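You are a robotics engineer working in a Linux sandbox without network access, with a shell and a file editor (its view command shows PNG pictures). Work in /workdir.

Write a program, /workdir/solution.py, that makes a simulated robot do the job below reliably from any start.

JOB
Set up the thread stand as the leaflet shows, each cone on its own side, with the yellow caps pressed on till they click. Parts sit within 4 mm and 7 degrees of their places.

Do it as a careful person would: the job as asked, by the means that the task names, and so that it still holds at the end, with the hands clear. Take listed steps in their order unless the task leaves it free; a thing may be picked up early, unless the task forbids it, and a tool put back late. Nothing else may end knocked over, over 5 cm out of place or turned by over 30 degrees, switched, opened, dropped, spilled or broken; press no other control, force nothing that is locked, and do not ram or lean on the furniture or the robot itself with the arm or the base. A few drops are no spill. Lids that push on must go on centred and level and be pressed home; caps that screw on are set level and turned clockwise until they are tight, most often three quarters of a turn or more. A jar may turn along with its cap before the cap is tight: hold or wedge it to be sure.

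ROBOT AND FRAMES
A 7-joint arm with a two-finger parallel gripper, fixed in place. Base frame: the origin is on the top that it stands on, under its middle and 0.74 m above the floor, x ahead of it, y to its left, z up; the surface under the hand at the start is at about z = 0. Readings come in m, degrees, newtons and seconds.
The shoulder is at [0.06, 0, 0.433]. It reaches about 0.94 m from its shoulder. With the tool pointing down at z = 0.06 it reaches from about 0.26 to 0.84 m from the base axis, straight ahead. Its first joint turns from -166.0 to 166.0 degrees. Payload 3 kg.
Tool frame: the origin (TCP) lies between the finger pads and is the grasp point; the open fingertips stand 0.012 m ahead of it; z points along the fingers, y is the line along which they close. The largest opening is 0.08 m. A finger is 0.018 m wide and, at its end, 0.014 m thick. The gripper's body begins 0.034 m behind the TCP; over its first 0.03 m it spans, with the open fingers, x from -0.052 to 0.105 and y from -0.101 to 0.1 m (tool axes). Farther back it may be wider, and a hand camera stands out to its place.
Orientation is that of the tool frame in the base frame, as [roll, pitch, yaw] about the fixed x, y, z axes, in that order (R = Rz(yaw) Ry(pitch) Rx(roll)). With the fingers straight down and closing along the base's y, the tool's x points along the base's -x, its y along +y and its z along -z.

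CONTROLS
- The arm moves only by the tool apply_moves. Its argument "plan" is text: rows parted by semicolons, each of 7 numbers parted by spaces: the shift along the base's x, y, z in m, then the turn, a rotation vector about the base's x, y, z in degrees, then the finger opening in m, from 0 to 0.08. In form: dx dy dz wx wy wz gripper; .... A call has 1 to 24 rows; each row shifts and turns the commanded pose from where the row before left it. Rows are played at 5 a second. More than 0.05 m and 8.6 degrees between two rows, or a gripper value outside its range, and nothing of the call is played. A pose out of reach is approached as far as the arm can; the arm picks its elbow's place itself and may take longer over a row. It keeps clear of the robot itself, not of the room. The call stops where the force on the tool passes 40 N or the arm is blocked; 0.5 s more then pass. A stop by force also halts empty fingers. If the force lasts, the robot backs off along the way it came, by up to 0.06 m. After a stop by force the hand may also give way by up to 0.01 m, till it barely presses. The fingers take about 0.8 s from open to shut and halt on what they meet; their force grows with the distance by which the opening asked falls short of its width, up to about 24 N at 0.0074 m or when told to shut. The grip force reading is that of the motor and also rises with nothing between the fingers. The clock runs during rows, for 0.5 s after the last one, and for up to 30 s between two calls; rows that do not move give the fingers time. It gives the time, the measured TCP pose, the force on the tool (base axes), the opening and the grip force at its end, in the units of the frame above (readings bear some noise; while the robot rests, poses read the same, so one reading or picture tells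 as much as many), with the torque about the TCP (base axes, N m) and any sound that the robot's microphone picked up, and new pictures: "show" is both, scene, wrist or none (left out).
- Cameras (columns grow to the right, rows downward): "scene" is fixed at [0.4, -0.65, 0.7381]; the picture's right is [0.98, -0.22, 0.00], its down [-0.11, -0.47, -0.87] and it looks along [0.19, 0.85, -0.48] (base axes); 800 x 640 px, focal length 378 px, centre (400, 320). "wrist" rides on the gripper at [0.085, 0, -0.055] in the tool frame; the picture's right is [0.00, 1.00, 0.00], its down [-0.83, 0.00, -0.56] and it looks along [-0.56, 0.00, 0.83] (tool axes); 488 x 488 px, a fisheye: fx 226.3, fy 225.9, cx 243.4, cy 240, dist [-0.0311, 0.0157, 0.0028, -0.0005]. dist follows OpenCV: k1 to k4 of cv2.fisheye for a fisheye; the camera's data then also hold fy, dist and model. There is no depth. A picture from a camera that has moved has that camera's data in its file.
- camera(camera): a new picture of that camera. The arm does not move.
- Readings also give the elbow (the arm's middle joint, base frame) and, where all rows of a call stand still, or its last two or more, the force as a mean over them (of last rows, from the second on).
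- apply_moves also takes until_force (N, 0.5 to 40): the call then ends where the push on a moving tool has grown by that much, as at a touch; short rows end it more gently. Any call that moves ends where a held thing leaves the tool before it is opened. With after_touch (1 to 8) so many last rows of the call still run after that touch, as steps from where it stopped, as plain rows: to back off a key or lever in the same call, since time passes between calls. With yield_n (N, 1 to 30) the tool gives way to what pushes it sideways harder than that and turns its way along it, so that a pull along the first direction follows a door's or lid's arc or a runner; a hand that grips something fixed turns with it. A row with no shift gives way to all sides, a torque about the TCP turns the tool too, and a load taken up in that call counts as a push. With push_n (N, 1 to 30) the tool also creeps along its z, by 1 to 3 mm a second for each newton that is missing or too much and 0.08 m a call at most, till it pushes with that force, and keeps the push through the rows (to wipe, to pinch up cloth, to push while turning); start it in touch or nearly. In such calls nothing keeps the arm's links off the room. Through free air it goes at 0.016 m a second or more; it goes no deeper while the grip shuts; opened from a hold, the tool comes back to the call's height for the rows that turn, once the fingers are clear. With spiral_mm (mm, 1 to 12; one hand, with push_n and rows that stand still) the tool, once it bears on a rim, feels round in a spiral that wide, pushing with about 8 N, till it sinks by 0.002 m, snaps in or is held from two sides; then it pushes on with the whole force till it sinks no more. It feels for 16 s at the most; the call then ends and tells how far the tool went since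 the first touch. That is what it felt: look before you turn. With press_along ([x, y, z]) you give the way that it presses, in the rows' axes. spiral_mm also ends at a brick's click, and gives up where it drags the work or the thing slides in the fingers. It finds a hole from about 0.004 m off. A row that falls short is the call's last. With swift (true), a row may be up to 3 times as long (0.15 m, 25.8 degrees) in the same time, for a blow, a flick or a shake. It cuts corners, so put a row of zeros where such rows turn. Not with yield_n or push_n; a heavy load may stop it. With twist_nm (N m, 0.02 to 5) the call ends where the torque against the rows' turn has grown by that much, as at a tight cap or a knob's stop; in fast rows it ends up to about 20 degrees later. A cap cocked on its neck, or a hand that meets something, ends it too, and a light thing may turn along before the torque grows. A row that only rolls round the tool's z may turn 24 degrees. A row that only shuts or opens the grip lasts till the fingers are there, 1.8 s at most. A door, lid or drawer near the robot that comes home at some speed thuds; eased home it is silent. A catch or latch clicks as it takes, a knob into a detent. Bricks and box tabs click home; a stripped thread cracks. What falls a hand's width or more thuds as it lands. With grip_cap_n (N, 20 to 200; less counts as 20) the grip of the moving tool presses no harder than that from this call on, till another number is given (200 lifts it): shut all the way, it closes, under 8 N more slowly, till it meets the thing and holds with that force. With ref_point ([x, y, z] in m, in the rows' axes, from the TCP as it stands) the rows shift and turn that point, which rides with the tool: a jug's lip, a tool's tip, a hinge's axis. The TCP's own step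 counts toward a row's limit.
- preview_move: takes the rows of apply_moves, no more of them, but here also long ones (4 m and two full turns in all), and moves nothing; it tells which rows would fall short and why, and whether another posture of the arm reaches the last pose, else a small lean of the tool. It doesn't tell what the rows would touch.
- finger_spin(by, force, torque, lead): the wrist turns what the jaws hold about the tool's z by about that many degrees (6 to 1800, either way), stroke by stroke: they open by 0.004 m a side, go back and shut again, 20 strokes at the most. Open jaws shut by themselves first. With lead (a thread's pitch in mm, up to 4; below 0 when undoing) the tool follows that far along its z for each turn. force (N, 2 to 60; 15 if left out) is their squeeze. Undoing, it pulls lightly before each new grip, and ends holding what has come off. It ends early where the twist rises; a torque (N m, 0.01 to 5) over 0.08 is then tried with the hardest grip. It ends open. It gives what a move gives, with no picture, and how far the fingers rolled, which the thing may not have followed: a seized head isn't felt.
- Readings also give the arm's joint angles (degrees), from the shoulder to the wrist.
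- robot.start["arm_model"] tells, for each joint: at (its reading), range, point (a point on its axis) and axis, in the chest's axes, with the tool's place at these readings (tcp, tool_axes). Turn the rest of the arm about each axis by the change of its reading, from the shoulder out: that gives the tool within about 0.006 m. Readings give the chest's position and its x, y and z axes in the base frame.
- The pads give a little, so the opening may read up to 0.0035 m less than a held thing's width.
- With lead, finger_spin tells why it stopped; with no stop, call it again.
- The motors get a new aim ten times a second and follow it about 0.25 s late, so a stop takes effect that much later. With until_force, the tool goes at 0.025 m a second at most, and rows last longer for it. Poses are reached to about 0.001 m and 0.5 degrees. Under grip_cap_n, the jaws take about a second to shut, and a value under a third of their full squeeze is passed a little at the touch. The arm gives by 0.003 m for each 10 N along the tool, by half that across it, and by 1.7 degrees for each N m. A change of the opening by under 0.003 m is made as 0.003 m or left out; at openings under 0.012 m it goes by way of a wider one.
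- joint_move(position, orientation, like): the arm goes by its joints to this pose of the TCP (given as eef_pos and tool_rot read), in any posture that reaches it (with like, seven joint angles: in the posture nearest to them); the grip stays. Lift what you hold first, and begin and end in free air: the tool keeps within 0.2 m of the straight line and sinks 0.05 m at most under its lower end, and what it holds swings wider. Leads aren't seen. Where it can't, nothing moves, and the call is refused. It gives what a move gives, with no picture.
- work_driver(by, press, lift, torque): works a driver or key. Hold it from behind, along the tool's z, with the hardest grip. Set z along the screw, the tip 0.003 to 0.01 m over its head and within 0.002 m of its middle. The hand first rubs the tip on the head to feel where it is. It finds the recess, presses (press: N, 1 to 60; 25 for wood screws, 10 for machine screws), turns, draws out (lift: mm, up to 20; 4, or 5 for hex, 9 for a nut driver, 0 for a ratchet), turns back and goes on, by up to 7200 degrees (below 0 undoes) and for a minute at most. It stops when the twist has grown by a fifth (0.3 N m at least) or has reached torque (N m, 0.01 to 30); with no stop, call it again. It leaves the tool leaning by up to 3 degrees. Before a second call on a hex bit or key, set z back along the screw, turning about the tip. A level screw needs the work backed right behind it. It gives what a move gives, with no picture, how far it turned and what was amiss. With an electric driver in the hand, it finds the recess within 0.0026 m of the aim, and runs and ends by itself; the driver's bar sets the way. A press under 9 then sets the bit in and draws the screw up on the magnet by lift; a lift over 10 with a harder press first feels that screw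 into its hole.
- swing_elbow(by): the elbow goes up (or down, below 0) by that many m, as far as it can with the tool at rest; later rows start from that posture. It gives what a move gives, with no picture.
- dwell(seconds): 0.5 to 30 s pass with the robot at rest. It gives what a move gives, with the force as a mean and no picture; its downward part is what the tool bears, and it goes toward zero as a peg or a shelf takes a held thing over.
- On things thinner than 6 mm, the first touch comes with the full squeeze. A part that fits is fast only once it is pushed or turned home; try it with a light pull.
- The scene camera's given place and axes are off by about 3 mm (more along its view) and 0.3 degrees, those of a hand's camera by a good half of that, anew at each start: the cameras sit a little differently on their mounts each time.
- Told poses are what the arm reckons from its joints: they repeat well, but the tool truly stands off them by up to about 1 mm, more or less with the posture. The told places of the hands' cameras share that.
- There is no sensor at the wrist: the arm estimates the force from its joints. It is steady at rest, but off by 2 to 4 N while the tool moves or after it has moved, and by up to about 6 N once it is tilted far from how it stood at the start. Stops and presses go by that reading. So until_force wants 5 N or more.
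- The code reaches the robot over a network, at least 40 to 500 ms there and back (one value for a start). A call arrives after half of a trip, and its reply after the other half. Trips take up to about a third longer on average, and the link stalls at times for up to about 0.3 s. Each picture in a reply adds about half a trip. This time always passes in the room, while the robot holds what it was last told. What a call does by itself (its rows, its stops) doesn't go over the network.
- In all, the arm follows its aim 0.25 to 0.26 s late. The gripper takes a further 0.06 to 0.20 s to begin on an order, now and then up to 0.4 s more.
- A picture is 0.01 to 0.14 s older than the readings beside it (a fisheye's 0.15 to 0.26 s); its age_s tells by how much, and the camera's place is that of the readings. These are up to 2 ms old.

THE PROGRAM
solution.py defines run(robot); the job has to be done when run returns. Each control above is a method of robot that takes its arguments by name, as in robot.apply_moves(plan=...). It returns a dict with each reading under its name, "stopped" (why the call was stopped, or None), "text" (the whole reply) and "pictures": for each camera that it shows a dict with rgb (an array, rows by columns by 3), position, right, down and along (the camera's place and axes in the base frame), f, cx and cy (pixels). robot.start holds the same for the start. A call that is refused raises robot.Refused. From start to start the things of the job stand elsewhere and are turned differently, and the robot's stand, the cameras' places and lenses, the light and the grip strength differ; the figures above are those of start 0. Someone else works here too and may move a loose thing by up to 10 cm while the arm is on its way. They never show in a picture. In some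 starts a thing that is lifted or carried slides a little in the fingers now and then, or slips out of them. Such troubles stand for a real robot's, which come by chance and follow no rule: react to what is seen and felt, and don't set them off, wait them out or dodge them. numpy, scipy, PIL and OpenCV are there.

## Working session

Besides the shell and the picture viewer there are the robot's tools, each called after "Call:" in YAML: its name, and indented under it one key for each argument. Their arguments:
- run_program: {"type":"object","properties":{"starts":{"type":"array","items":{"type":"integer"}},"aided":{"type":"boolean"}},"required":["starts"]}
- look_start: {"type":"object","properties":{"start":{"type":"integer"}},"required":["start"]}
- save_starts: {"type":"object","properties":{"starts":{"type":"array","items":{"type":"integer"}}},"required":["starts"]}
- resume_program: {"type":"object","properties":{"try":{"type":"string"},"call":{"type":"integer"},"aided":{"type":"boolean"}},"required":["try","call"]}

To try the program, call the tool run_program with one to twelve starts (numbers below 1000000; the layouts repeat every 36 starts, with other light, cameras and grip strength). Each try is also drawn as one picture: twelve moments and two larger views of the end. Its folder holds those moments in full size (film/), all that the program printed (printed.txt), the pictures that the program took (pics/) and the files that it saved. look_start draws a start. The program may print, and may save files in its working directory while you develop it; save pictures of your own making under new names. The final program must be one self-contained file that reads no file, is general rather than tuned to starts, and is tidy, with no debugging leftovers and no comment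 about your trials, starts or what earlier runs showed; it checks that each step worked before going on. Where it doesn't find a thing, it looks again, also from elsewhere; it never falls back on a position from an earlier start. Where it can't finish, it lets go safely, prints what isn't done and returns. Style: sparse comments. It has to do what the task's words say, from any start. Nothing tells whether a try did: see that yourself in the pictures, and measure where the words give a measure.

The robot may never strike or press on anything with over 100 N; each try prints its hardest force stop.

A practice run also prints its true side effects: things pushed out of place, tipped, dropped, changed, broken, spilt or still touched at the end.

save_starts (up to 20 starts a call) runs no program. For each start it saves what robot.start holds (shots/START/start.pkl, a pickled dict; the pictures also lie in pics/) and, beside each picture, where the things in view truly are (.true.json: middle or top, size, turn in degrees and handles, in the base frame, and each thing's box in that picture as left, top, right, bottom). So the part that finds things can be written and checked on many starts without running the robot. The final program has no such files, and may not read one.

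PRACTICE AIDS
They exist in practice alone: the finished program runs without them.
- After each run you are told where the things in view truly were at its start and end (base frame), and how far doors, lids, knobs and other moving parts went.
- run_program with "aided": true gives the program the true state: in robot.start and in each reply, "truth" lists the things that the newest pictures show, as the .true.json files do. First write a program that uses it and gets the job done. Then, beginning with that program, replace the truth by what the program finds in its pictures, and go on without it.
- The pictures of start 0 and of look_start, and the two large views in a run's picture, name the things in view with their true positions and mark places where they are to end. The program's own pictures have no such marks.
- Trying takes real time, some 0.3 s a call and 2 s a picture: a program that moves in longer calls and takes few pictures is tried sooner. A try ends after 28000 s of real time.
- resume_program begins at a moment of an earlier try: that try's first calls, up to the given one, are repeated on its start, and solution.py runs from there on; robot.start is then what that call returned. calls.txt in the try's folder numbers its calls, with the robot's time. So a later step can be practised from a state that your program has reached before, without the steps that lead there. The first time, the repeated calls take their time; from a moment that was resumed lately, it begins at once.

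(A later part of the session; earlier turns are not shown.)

View /workdir/runs/048_start216/film.png

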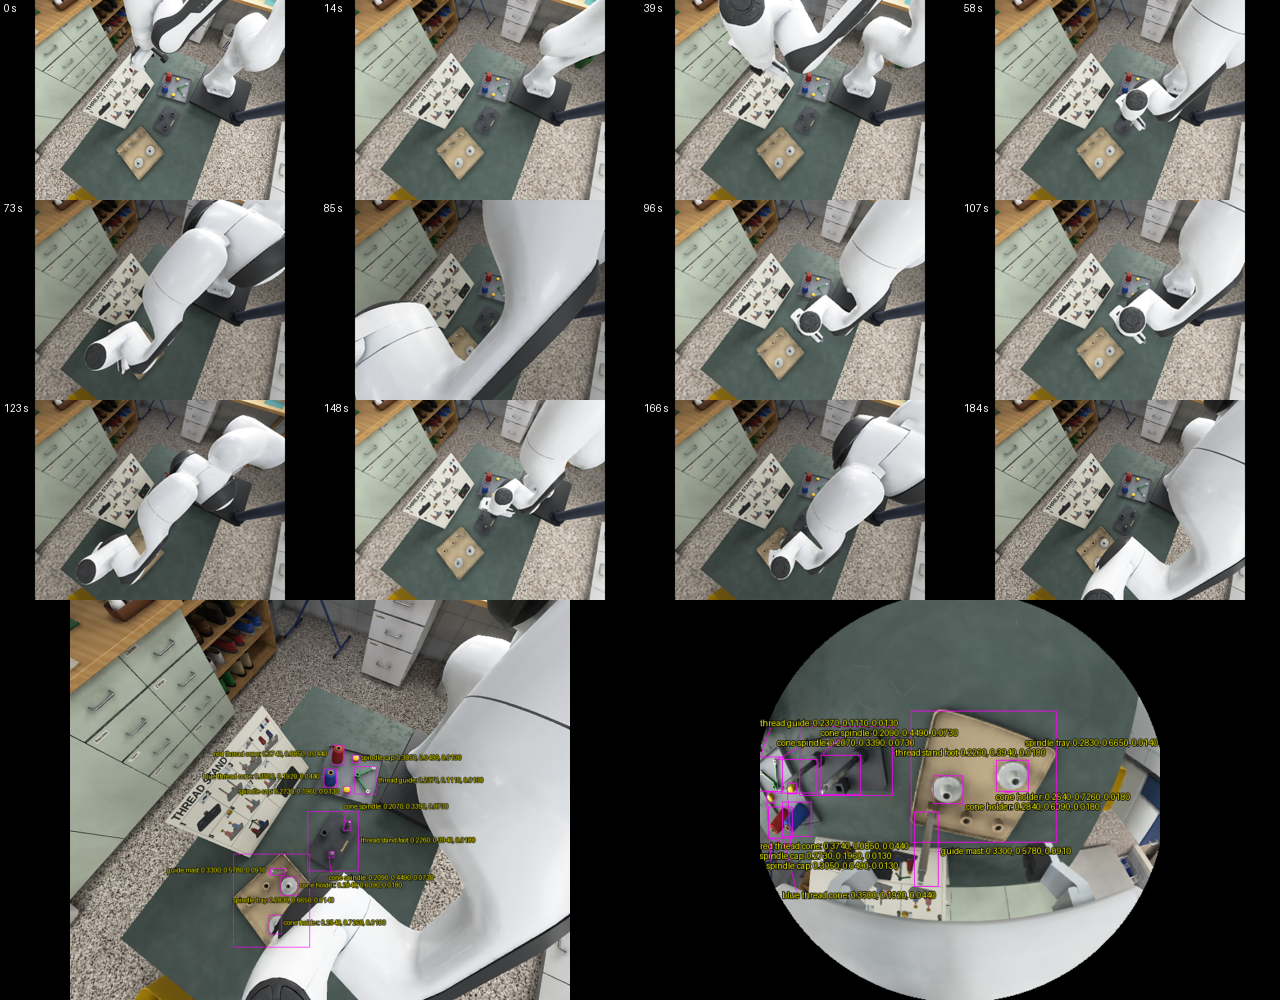

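```bash
cd /workdir && ls -la --time-style=full-iso runs/048_start216 runs/048_start215 | head -40; sed -n 1474,1780p solution.py
```

```text
runs/048_start215:
total 1628
drwxr-xr-x   4 agent agent    4096 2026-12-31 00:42:51.731878146 +0000 .
drwxr-xr-x 140 agent agent    4096 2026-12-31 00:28:01.067845593 +0000 ..
-rw-r--r--   1 agent agent    8141 1970-01-01 00:00:00.000000000 +0000 calls.txt
drwxr-xr-x   2 agent agent    4096 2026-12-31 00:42:51.699878145 +0000 film
-rw-r--r--   1 agent agent 1527639 1970-01-01 00:00:00.000000000 +0000 film.png
drwxr-xr-x   2 agent agent   12288 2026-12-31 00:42:34.066467067 +0000 pics
-rw-r--r--   1 agent agent     116 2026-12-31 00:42:34.319877510 +0000 printed.txt
-rw-r--r--   1 agent agent  100220 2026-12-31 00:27:20.641862341 +0000 solution.py

runs/048_start216:
total 1596
drwxr-xr-x   4 agent agent    4096 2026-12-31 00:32:50.139856159 +0000 .
drwxr-xr-x 140 agent agent    4096 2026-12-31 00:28:01.067845593 +0000 ..
-rw-r--r--   1 agent agent    2213 1970-01-01 00:00:00.000000000 +0000 calls.txt
drwxr-xr-x   2 agent agent    4096 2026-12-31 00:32:50.107856158 +0000 film
-rw-r--r--   1 agent agent 1503506 1970-01-01 00:00:00.000000000 +0000 film.png
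drwxr-xr-x   2 agent agent    4096 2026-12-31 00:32:29.702357830 +0000 pics
-rw-r--r--   1 agent agent      44 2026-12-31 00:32:11.667854753 +0000 printed.txt
-rw-r--r--   1 agent agent  100220 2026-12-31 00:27:58.832058875 +0000 solution.py
# ---------------------------------------------------------------- the job

LEAFLET_STEPS = [("spindle", "left"), ("spindle", "right"), ("holder", "left"), ("holder", "right"),
                 ("red cone", "left"), ("blue cone", "right"), ("cap", "left"), ("cap", "right"),
                 ("mast", "back"), ("guide", "back")]
SWEEPS = (((-60, -20, 20, 60), 0.5), ((-80, -40, 0, 40, 80), 0.42), ((-70, -35, 0, 35, 70), 0.6))
SLIDE_ON = ("holder", "red cone", "blue cone")
TOUCH, GIVE = 8, 0.0012
TIP_LIMIT = 0.0093
# Offsets at which a part is tried on a rim, along and across the camera's line of sight.
PECKS = sorted(0.0026 * grid(range(-5, 6), range(-2, 3)) @ [[1, 0], [0.5, 0.866]],
               key=lambda v: norm(v * [1, 1.5]))[:19]


class Job:
    def __init__(self, robot):
        self.arm, self.scene = Arm(robot), Scene()
        self.mount = Mount(robot.start["pictures"]["wrist"], self.arm.p, self.arm.R)
        self.stacks = {site: [] for site in SITES}
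        self.balance, self.load, self.hold = np.full(3, 100.0), None, None
        self.match, self.tries, self.dragged_from, self.failed_grasps = 0.0, 0, [], []

    @property
    def foot(self):
        return self.scene.all("foot")[0]

    def is_done(self, kind, site):
        return any(part.kind == kind for part in self.stacks[site])

    def carry(self, load):
        self.load, self.scene.held = load, load and load.kind

    # ------------------------------------------------------------ looking

    def look(self):
        picture = self.arm.picture()
        view = View(picture, self.arm.p, self.arm.R, self.arm.width, self.mount, self.balance)
        view.carried = [self.load.out_of(self.arm.p, self.arm.R)] if self.load else []
        self.balance = self.balance * view.balance[1] / self.balance[1]
        return view

    def travel(self, goal):
        for _ in range(3):
            path = route(self.arm.q, goal, self.arm.width, self.load, self.scene.points())
            if path:
                for start, end in zip([self.arm.q] + path, path):
                    self.arm.swing(start, end)
                return
            self.make_room()
        raise Trouble("there is no free way for the arm")

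    def make_room(self):
        """Move the hand straight towards the open space over the table."""
        arm, out = self.arm, (self.arm.p - SHOULDER) * [1, 1, 0]
        pull = unit(out) * np.clip(0.48 - norm(out), -0.1, 0.1)
        rise = np.clip(0.4 - arm.p[2], 0, 0.1) * UP
        for shift in (rise + pull, rise + pull / 3, rise / 3 + pull, rise / 3):
            p = arm.p + span(0, 1, 0.1)[:, None] * shift
            gaps = carrying_clearance(p, np.tile(arm.R, (len(p), 1, 1)), arm.width, self.load, self.scene.points())
            if gaps.min() > min(gaps[0] - 0.002, 0.015):
                arm.shift(shift, until_force=15)
                return

    def look_at(self, point, distance, side=None):
        """Pictures of a point from a free place, towards that heading from it if one is given: one, or none."""
        sides = np.arange(0, 360, 30) if side is None else side + span(-30, 30, 15)
        options = grid(sides, (0, 50, -50, 180), (-15, 0, 20, 40), (1, 1.25, 1.6))
        back = rot(2, options[:, 0]) @ rot(1, 22) @ UP
        R = tool_axes(options[:, 0] + 180 + options[:, 1], options[:, 2])
        askew = norm(back + R @ rot(1, -20) @ UP)
        cost = 8 * askew ** 2 + abs(options[:, 2]) / 25 + 3 * (options[:, 3] - 1)
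        cost += 0 if side is None else abs(options[:, 0] - side) / 30
        p, R, cost = (v[askew < 0.45] for v in (point - R @ CAMERA + back * distance * options[:, 3:], R, cost))
        points = self.scene.points()
        q, strain = best_postures(p, R, points, self.arm.q)
        cost += np.where(carrying_clearance(p, R, 0.08, self.load, points) > 0.04, strain, np.inf)
        if np.isinf(cost.min()):
            return []
        self.travel(q[cost.argmin()])
        return [self.look()]

    def circle(self, point, distance):
        """Pictures of a point from three sides."""
        first = heading(self.arm.R[:, 0])
        way = 120 if self.arm.q[6] < -45 else -120
        return [view for side in (first, first - way, first + way) for view in self.look_at(point, distance, side)]

    def overview(self, bearings, radius):
        """Pictures of the table from high above."""
        views = []
        for bearing in sorted(bearings, reverse=bool(self.arm.q[0] > 0)):
            p = SHOULDER * [1, 1, 0] + rot(2, bearing) @ [radius, 0, 0.48]
            self.travel(best_postures(p[None], tool_axes(bearing, 0)[None], STAND, self.arm.q)[0][0])
            views.append(self.look())
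        return views

    def survey(self):
        """Find all things; returns the views that it took."""
        self.arm.slide(np.r_[self.arm.p[:2], max(self.arm.p[2], 0.45)])
        views = []
        for bearings, radius in SWEEPS:
            sweep_views = self.overview(bearings, radius)
            self.balance = usual_green(sweep_views)
            for view in sweep_views:
                view.rebalance(self.balance)
            self.scene.discover(sweep_views)
            views += sweep_views
            if "leaflet" in self.scene.missing():
                continue
            for floor in [t for t in self.scene.things if t.kind in FLOORS]:
                close = self.look_at(floor.p + 0.03 * UP, 0.3)
                self.scene.recheck(close, floor.p)
                if self.scene.follow(floor, close) is False:
                    self.scene.lose(floor)
                self.scene.discover(close)
                views += close
            if not self.scene.missing():
                break
        if {"leaflet", "foot"} & set(self.scene.missing()):
            raise Trouble("can't find the " + ", ".join(self.scene.missing()))
        return views

    def calibrate(self, views):
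        """Find how the camera sits on its mount, with more pictures of the foot from all round."""
        bearing = heading(self.foot.p - SHOULDER)
        for side, distance in ((0, 0.2), (-90, 0.16), (180, 0.24), (90, 0.2)):
            close = self.look_at(self.foot.p, distance, bearing + side)
            self.scene.relocate(self.foot, close)
            views += close
        sightings = []
        for thing in self.scene.things:
            if thing.kind not in ("leaflet", "spindle", "mast", "guide"):
                seen = [v for v in views if self.scene.shows(thing, v)]
                sightings += [(thing, seen)] if len(seen) > 1 else []
        if sightings:
            calibrate(self.mount, sightings, self.scene.things)
        for rod in self.scene.things:
            if rod.pivot is not None and rod.base is not None:
                upright = min(in_sleeves(rod.kind, rod.base), key=lambda other: norm(other.p - rod.p))
                self.scene.move(rod, upright)

    def verify(self, found):
        """Look closely at things that have just been found, as they may lie otherwise or be something else."""
        for thing in found:
            place = thing.middle
            views = self.circle(place, 0.18)
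            if thing in self.scene.things and not views:
                self.scene.things.remove(thing)
            elif thing in self.scene.things:
                self.scene.lose(thing)
                self.scene.recheck(views, place)
                for cap in self.scene.discover(views, place, 0.15):
                    if cap.kind == "cap" and 45 < cap.lean < 135:
                        along = self.look_at(cap.middle + 0.09 * cap.R[:, 2], 0.16, heading(cap.R[:, 2]))
                        self.scene.move(cap, hole_down(cap, views + along))

    def look_round(self, place, kind, site):
        """Bring the scene up to date round a place; a missing part of that kind may have dropped onto its site."""
        views = self.circle(place, 0.32)
        self.scene.recheck(views, place)
        if kind in self.scene.missing() and norm(place - seat_on(self.foot, kind, site).p * [1, 1, 0]) < 0.12:
            if self.on_site(kind, site, views) and self.secure(kind, site, False):
                return
        before = [t.middle for t in self.scene.ghosts]
        found = self.scene.discover(views, place, 0.3)
        self.verify([t for t in found if not t.big and all(norm(t.middle - p) > 0.004 for p in before)])

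    def search(self, kind, site):
        """Look round the hand and, while a part of that kind is missing, over the table and round nearby places."""
        place = self.arm.p * [1, 1, 0]
        self.look_round(place, kind, site)
        for bearings, radius in SWEEPS[1:]:
            if kind in self.scene.missing():
                self.verify([t for t in self.scene.discover(self.overview(bearings, radius), place) if not t.big])
        for offset in rot(2, np.arange(0, 360, 90)) @ (0.1 * EX):
            if kind in self.scene.missing():
                self.look_round(place + offset, kind, site)

    def watch_load(self):
        """Look again, and find how the part lies in the fingers."""
        view = self.look()
        if self.arm.width < self.hold.width / 2:
            raise Trouble(f"the {self.load.kind} slipped out")
        self.load, self.match = pose_in_hand(self.load, view, self.scene.things, self.match)
        return view

    def watch_stand(self, view):
        planned = self.foot.copy()
        seen = [self.scene.follow(t, [view]) for t in [self.foot] + [t for t in self.scene.things if t.fitted]]
        there, gone = seen.count(True), seen.count(False)
        if (seen[0] is False and there < 2) or gone > there + 1 or has_moved(planned, self.foot):
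            raise Trouble("the foot isn't where it was")

    # ------------------------------------------------------------ taking a part

    def fitting_plan(self, load, width, site, *without):
        points = self.scene.points(*without, *self.stacks[site][:1])
        return plan_fit(load, width, seat_on(self.foot, load.kind, site), points, self.arm.q)

    def choose(self, kind, site):
        """A grasp from which the part can be fitted, or else set down elsewhere. Parts by the foot go first."""
        loose = [t for t in self.scene.all(kind) if not t.fitted]
        if not loose:
            raise Trouble(f"no {kind} is in sight")

        def fit_cost(part, load, width):
            return self.fitting_plan(load, width, site, part).cost

        def rest_cost(part, load, width):
            return plan_rest(load, width, self.scene.free_spots(part), self.scene.points(part), self.arm.q).cost

        in_the_way = [t for t in loose if norm((t.middle - self.foot.p)[:2]) < 0.13]
        for parts in filter(None, (in_the_way, loose)):
            for sequel in (fit_cost, rest_cost):
                grasps = [plan_pick(self.scene, t, FITTINGS[kind].holds, sequel is fit_cost, sequel, self.arm.q,
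                                    self.failed_grasps) for t in parts]
                grasp = min(grasps, key=lambda g: g.cost)
                if np.isfinite(grasp.cost):
                    return grasp
        self.drag(loose[0])
        raise Trouble(f"the {kind} had to be drawn out")

    def touch(self, press):
        """Come down on a spot with the shut fingertips."""
        self.arm.grip(0)
        self.travel(press.posture)
        self.arm.slide(press.p + 0.012 * UP, until_force=TOUCH)
        self.arm.slide(press.p - 0.006 * UP, step=0.001, until_force=TOUCH)

    def drag(self, part):
        press = plan_drag(self.scene, part, self.arm.q, np.array(self.dragged_from + [part.middle]))
        if np.isinf(press.cost):
            raise Trouble(f"the {part.kind} can't be reached where it is")
        self.dragged_from.append(part.middle)
        self.touch(press)
        self.arm.slide(self.arm.p - 0.002 * UP)
        self.arm.shift(press.stroke, step=0.004, until_force=25)
        self.arm.shift(0.06 * UP)
        part.p = part.p + press.stroke
        self.scene.lose(part)

    def reach(self, grasp, wary):
        """Put the open fingers round a part, checking that it is where it was; if wary, its neighbours too."""
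        arm, scene, part, hold = self.arm, self.scene, grasp.part, grasp.hold
        planned, views = part.copy(), []
        arm.grip(0.08)
        self.travel(grasp.posture)
        for distance in (0.045, 0):
            views.append(self.look())
            if scene.follow(part, views[-1:], 0.2) is False:
                scene.lose(part)
            if part not in scene.things or has_moved(planned, part):
                raise Trouble(f"the {part.kind} isn't where it was")
            for other in scene.loose_near(part.middle, 0.15) if distance else []:
                if other is not part and scene.follow(other, views, 0.55) is False and wary:
                    raise Trouble(f"the {other.kind} isn't where it was")
            scene.move(part, scene.refined(part, views, 2.5)[1])
            p, R, _ = (v[grasp.number] for v in grasp_poses(scene, part, hold, grasp.tilt, grasp.opening))
            arm.opening = grasp.opening
            goal = p + distance * way_out(R)
            if not arm.slide(goal, R, 0.03 if distance else 0.002, until_force=TOUCH) and norm(arm.p - goal) > 0.003:
                self.failed_grasps.append(R)
                raise Trouble(f"the hand met something on its way to the {part.kind}")

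    def feel_end(self, rod):
        """Tell a fallen rod's tip from its foot by the width of one end; tells whether an end can be reached."""
        arm = self.arm
        grasp = plan_pick(self.scene, rod, END_HOLDS[rod.kind], False, lambda *_: 0, arm.q, self.failed_grasps)
        if np.isinf(grasp.cost):
            return False
        self.reach(grasp, False)
        arm.grip(0)
        width = arm.width
        arm.grip(grasp.opening)
        arm.shift(APPROACH * way_out(arm.R), until_force=15)
        if not 0.004 < width < 0.0135:
            self.scene.lose(rod)
            raise Trouble(f"the {rod.kind}'s end isn't where it seemed")
        if (width > TIP_LIMIT) != (grasp.hold.width > TIP_LIMIT):
            self.scene.move(rod, rod.turned_over())
        return True

    def pick(self, kind, site, wary):
        """Take up a part of that kind."""
        grasp, right_way_up = self.choose(kind, site), True
        if kind in RODS and grasp.part.pivot is None:
            right_way_up = self.feel_end(grasp.part)
            grasp = self.choose(kind, site)
        arm, scene, part, hold = self.arm, self.scene, grasp.part, grasp.hold
        self.reach(grasp, wary)
        score, pose = scene.refined(part, [self.look()], 3)
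        load = (pose if score > credible(part.kind) else part).within(arm.p, arm.R)
        arm.grip(0)
        if not -0.005 < arm.width - hold.width < 0.0015:
            self.failed_grasps.append(arm.R)
            raise Trouble(f"the fingers didn't close on the {part.kind} alone")
        scene.things.remove(part)
        self.carry(centred(load, hold))
        self.hold, self.match = hold, score
        self.tries = 2 if right_way_up and not hold.makeshift else 0
        threaded = part.base.top[2] - part.p[2] if part.base and part.base.kind in RODS else 0
        if not arm.shift((threaded + 0.06) * UP, step=0.01):
            raise Trouble(f"the {part.kind} didn't come along")

    # ------------------------------------------------------------ placing a part

    def bring(self, point, R, step=0.03):
```

```bash
cd /workdir && free -m; cat /sys/fs/cgroup/memory.max /sys/fs/cgroup/memory.peak /sys/fs/cgroup/memory.events 2>&1; nproc; ulimit -a | head -20; ls -la --time-style=full-iso runs/048_start216/pics | tail -8; cat devhook.py; sed -n 1960,2035p solution.py
```

```text
               total        used        free      shared  buff/cache   available
Mem:            3984         344        3598          13         266        3640
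Swap:              0           0           0
cat: /sys/fs/cgroup/memory.max: No such file or directory
cat: /sys/fs/cgroup/memory.peak: No such file or directory
cat: /sys/fs/cgroup/memory.events: No such file or directory
2
real-time non-blocking time  (microseconds, -R) unlimited
core file size              (blocks, -c) 0
data seg size               (kbytes, -d) unlimited
scheduling priority                 (-e) 0
file size                   (blocks, -f) unlimited
pending signals                     (-i) 15873
max locked memory           (kbytes, -l) 8192
max memory size             (kbytes, -m) unlimited
open files                          (-n) 20000
pipe size                (512 bytes, -p) 8
POSIX message queues         (bytes, -q) 819200
real-time priority                  (-r) 0
stack size                  (kbytes, -s) 8192
cpu time                   (seconds, -t) unlimited
max user processes                  (-u) 15873
virtual memory              (kbytes, -v) unlimited
file locks                          (-x) unlimited
-rw-r--r-- 1 agent agent    277 1970-01-01 00:00:00.000000000 +0000 109_wrist.json
-rw-r--r-- 1 agent agent 308761 1970-01-01 00:00:00.000000000 +0000 109_wrist.png
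-rw-r--r-- 1 agent agent    278 1970-01-01 00:00:00.000000000 +0000 118_wrist.json
-rw-r--r-- 1 agent agent 313981 1970-01-01 00:00:00.000000000 +0000 118_wrist.png
-rw-r--r-- 1 agent agent    278 1970-01-01 00:00:00.000000000 +0000 121_wrist.json
-rw-r--r-- 1 agent agent 318393 1970-01-01 00:00:00.000000000 +0000 121_wrist.png
-rw-r--r-- 1 agent agent    269 1970-01-01 00:00:00.000000000 +0000 123_wrist.json
-rw-r--r-- 1 agent agent 311851 1970-01-01 00:00:00.000000000 +0000 123_wrist.png
import pickle, time, numpy as np
KIND={'thread stand foot':'foot','cone spindle':'spindle','cone holder':'holder','red thread cone':'red cone','blue thread cone':'blue cone','guide mast':'mast','thread guide':'guide','spindle cap':'cap','thread stand leaflet':'leaflet','thread cone tray':'cone tray','spindle tray':'spindle tray'}
SAB={}; F=None; V=None; truth=[]; t=0; n=0; calls=0; known={}; t0=time.process_time()
def begin(robot):
    global F,V,n,calls,known,truth,t0
    global SAB
    import json,os
    SAB=json.load(open('/workdir/sabotage.json')) if os.path.exists('/workdir/sabotage.json') else {}
    F=open('log.txt','w'); V=open('views.pkl','wb'); n=0; calls=-1; known={}; truth=[]; t0=time.process_time()
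def log(*a):
    if F: print('%6.1f c%d'%(t,calls),*a,file=F,flush=True)
def reply(r):
    global truth,t,calls
    t=r.get('t',t); calls+=1
    if r.get('pictures') and r.get('truth') is not None: truth=r['truth']
    if r.get('stopped'): log('   stopped:',str(r['stopped'])[:200])
    for l in r.get('text','').split('\n'):
        if any(w in l for w in('sound','click','thud','heard','microphone')): log('   SOUND',l)
def view(job,v,pic):
    global n
    n+=1
    for k in {x['name'] for x in truth}:
        now=[x for x in truth if x['name']==k]
        if job.load is not None and KIND.get(k)==job.load.kind: known.pop(k,None); continue
        for x in now:
            old=known.get(k,[]); d=[np.linalg.norm(np.array(o['centre'])-x['centre']) for o in old]
            if len(old)>=(2 if k in('cone spindle','cone holder','spindle cap') else 1) and min(d)>.003 and len(now)==len(old):
                o=old[int(np.argmin(d))]; log('   MOVED',k,o['centre'],o['yaw'],'->',x['centre'],x['yaw'],'tilt',x['tilt'],'tcp',np.round(v.tool_p,3)); known[k]=[y for y in old if y is not o]+[x]
            elif not d or min(d)>.003: known[k]=old+[x]
    if V:
        pickle.dump(dict(n=n,call=calls,pic={k:x for k,x in pic.items() if k!='rgb'},p=v.tool_p,R=v.tool_R,width=job.arm.width,mount=job.mount.error.copy(),place=job.mount.place,axes=job.mount.axes,balance=v.balance,truth=truth,
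            things=[(x.kind,x.p.copy(),x.R.copy(),x.fitted) for x in job.scene.things],load=job.load and (job.load.kind,job.load.p,job.load.R)),V); V.flush()
    log('-- view',n,'tcp',np.round(v.tool_p,3),'cpu %.0f'%(time.process_time()-t0))
def found(what,th,score,*more):
    c=[x for x in truth if KIND.get(x['name'])==th.kind]; s=''
    if c:
        m=th.middle; x=min(c,key=lambda x:np.linalg.norm(np.array(x['centre'])-m)); e=(m-x['centre'])*1000
        s='err %5.1f %5.1f %5.1f'%tuple(e)
        if th.shape.symmetry: s+=' yaw %4.1f'%((np.degrees(np.arctan2(th.R[1,0],th.R[0,0]))-x['yaw']+th.shape.symmetry/2)%th.shape.symmetry-th.shape.symmetry/2)
        s+=' lean %.1f/%s'%(th.lean,x['tilt'])
    else: s='at %.0f %.0f %.0f lean %.1f'%(*(th.middle*1000),th.lean)
    log('  ',what,th.kind,'%.2f'%score,s,*more)

def sabotage(job,path):
    """Deliberate drops for practice, as listed in /workdir/sabotage.json: {kind: how many times}."""
    if not path or not job.load or SAB.get(job.load.kind,0)<=0 or job.tries<2 or getattr(job.hold,'dropped',None)==calls: return
    import inspect
    if inspect.stack()[2].function!='put': return
    SAB[job.load.kind]-=1; g=job.travel.__func__.__globals__; arm=job.arm; norm=g['norm']
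    rng=np.random.default_rng(int(abs(arm.q).sum()*100)); qs=[arm.q]+path
    P=[g['forward'](q)[0] for q in qs]; L=np.r_[0,np.cumsum([norm(a-b) for a,b in zip(P,P[1:])])]
    u=rng.uniform(*SAB.get('where',(0.05,0.95)))*L[-1]; i=np.searchsorted(L,u)-1; q=qs[i]+(qs[i+1]-qs[i])*(u-L[i])/(L[i+1]-L[i])
    for w in qs[1:i+1]+[q]: arm.swing(arm.q,w)
    d=g['unit'](P[i+1]-P[i])*min(0.03,(L[i+1]-u)/2); w=arm.width
    arm.read(arm.robot.apply_moves(plan='; '.join(['%.4f %.4f %.4f 0 0 0 %.4f'%(*d,min(.08,w+.008))]*2+['0 0 0 0 0 0 %.4f'%min(.08,w+.008)]*3))); arm.aim=(arm.p,arm.R); arm.grip(0)
    log('DROP',job.load.kind,np.round(arm.p,3).tolist()); raise g['Trouble']('dropped on purpose')
def end(job):
    log('END cpu %.0f'%(time.process_time()-t0))

def restore(job):
    """For resume_program: sabotage.json {"resume": [run, start, view number]} gives the job its state of then."""
    if 'resume' not in SAB: return
    g=job.travel.__func__.__globals__; ms=[]
    for run,start,number in SAB['resume']:
        f=open('/workdir/runs/%03d_start%d/views.pkl'%(run,start),'rb')
        while True:
            m=pickle.load(f)
            if m['n']==number: break
        ms.append(m)
    m=min(ms,key=lambda m:np.linalg.norm(m['p']-job.arm.p)); log('RESUMED',m['n'],np.linalg.norm(m['p']-job.arm.p))
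    job.mount.place,job.mount.axes,job.mount.error,job.balance=m['place'],m['axes'],m['mount'].copy(),m['balance']
    for k,p,R,fitted in m['things']:
        if not fitted: job.scene.add(g['Thing'](k,p,R,0.012 if k in g['RODS'] and R[2,2]>.99 else None))
    for k,p,R,fitted in m['things']:
        if fitted:
            site=min(g['SITES'],key=lambda s:np.linalg.norm(g['seat_on'](job.foot,k,s).p-p)); seat=g['seat_on'](job.foot,k,site)
            seat.fitted=True; job.scene.add(seat); job.stacks[site].append(seat)
    job.survey=lambda:job.overview(*g['SWEEPS'][0]); job.calibrate=lambda v:None
    # ------------------------------------------------------------ the whole

    def back_off(self):
        self.arm.shift(np.zeros(3))
        if self.load and self.arm.width > self.hold.width / 2:
            self.arm.shift(0.02 * UP, until_force=15)
        elif self.arm.p[2] < 0.22:
            self.let_go()
        else:
            self.carry(None)
            self.arm.grip(0.08)

    def free_hand(self):
        """Put down whatever is held, if need be right below the hand."""
        self.back_off()
        if self.load:
            try:
                self.set_down()
            except Trouble:
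                self.arm.shift(-self.arm.p[2] * UP, until_force=TOUCH)
                self.let_go()

    def step(self, kind, site):
        self.dragged_from, self.failed_grasps = [], []
        for attempt in range(14):
            try:
                if attempt:
                    self.back_off()
                    self.search(kind, site)
                    if self.is_done(kind, site):
                        return True
                if not self.load:
                    self.pick(kind, site, attempt == 0)
                if self.secure(kind, site, self.put(site)):
                    return True
                raise Trouble(f"the {kind} isn't in its place")
            except Trouble as trouble:
                print(f"{kind}, {site}: {trouble}")
        self.free_hand()
        return False

    def review(self):
        """Look the stand over; parts that aren't on it any more are to be fitted again."""
        views = self.circle(self.foot.p + 0.08 * UP, 0.26)
        self.scene.relocate(self.foot, views)
        for stack in self.stacks.values():
            while stack and self.scene.follow(stack[-1], views) is False:
                self.scene.things.remove(stack.pop())

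    def work(self):
        views = self.survey()
        self.calibrate(views)
        self.scene.bare = bare_table(views, self.scene.things)
        for _ in range(2):
            blocked = set()
            for kind, site in LEAFLET_STEPS:
                if not (self.is_done(kind, site) or site in blocked or self.step(kind, site)):
                    blocked.add(site)
            self.review()
            if all(self.is_done(*step) for step in LEAFLET_STEPS):
                break


def has_moved(before, now):
    return norm(now.middle - before.middle) > 0.01 or norm(turn_between(before.R, now.R)) > 0.15


def run(robot):
    job = Job(robot)
    try:
        job.work()
    except Trouble as trouble:
        print(f"Stopped: {trouble}")
        job.free_hand()
    left = [f"{kind} ({site})" for kind, site in LEAFLET_STEPS if not job.is_done(kind, site)]
    print("Not fitted: " + ", ".join(left) if left else "The thread stand is set up.")
```

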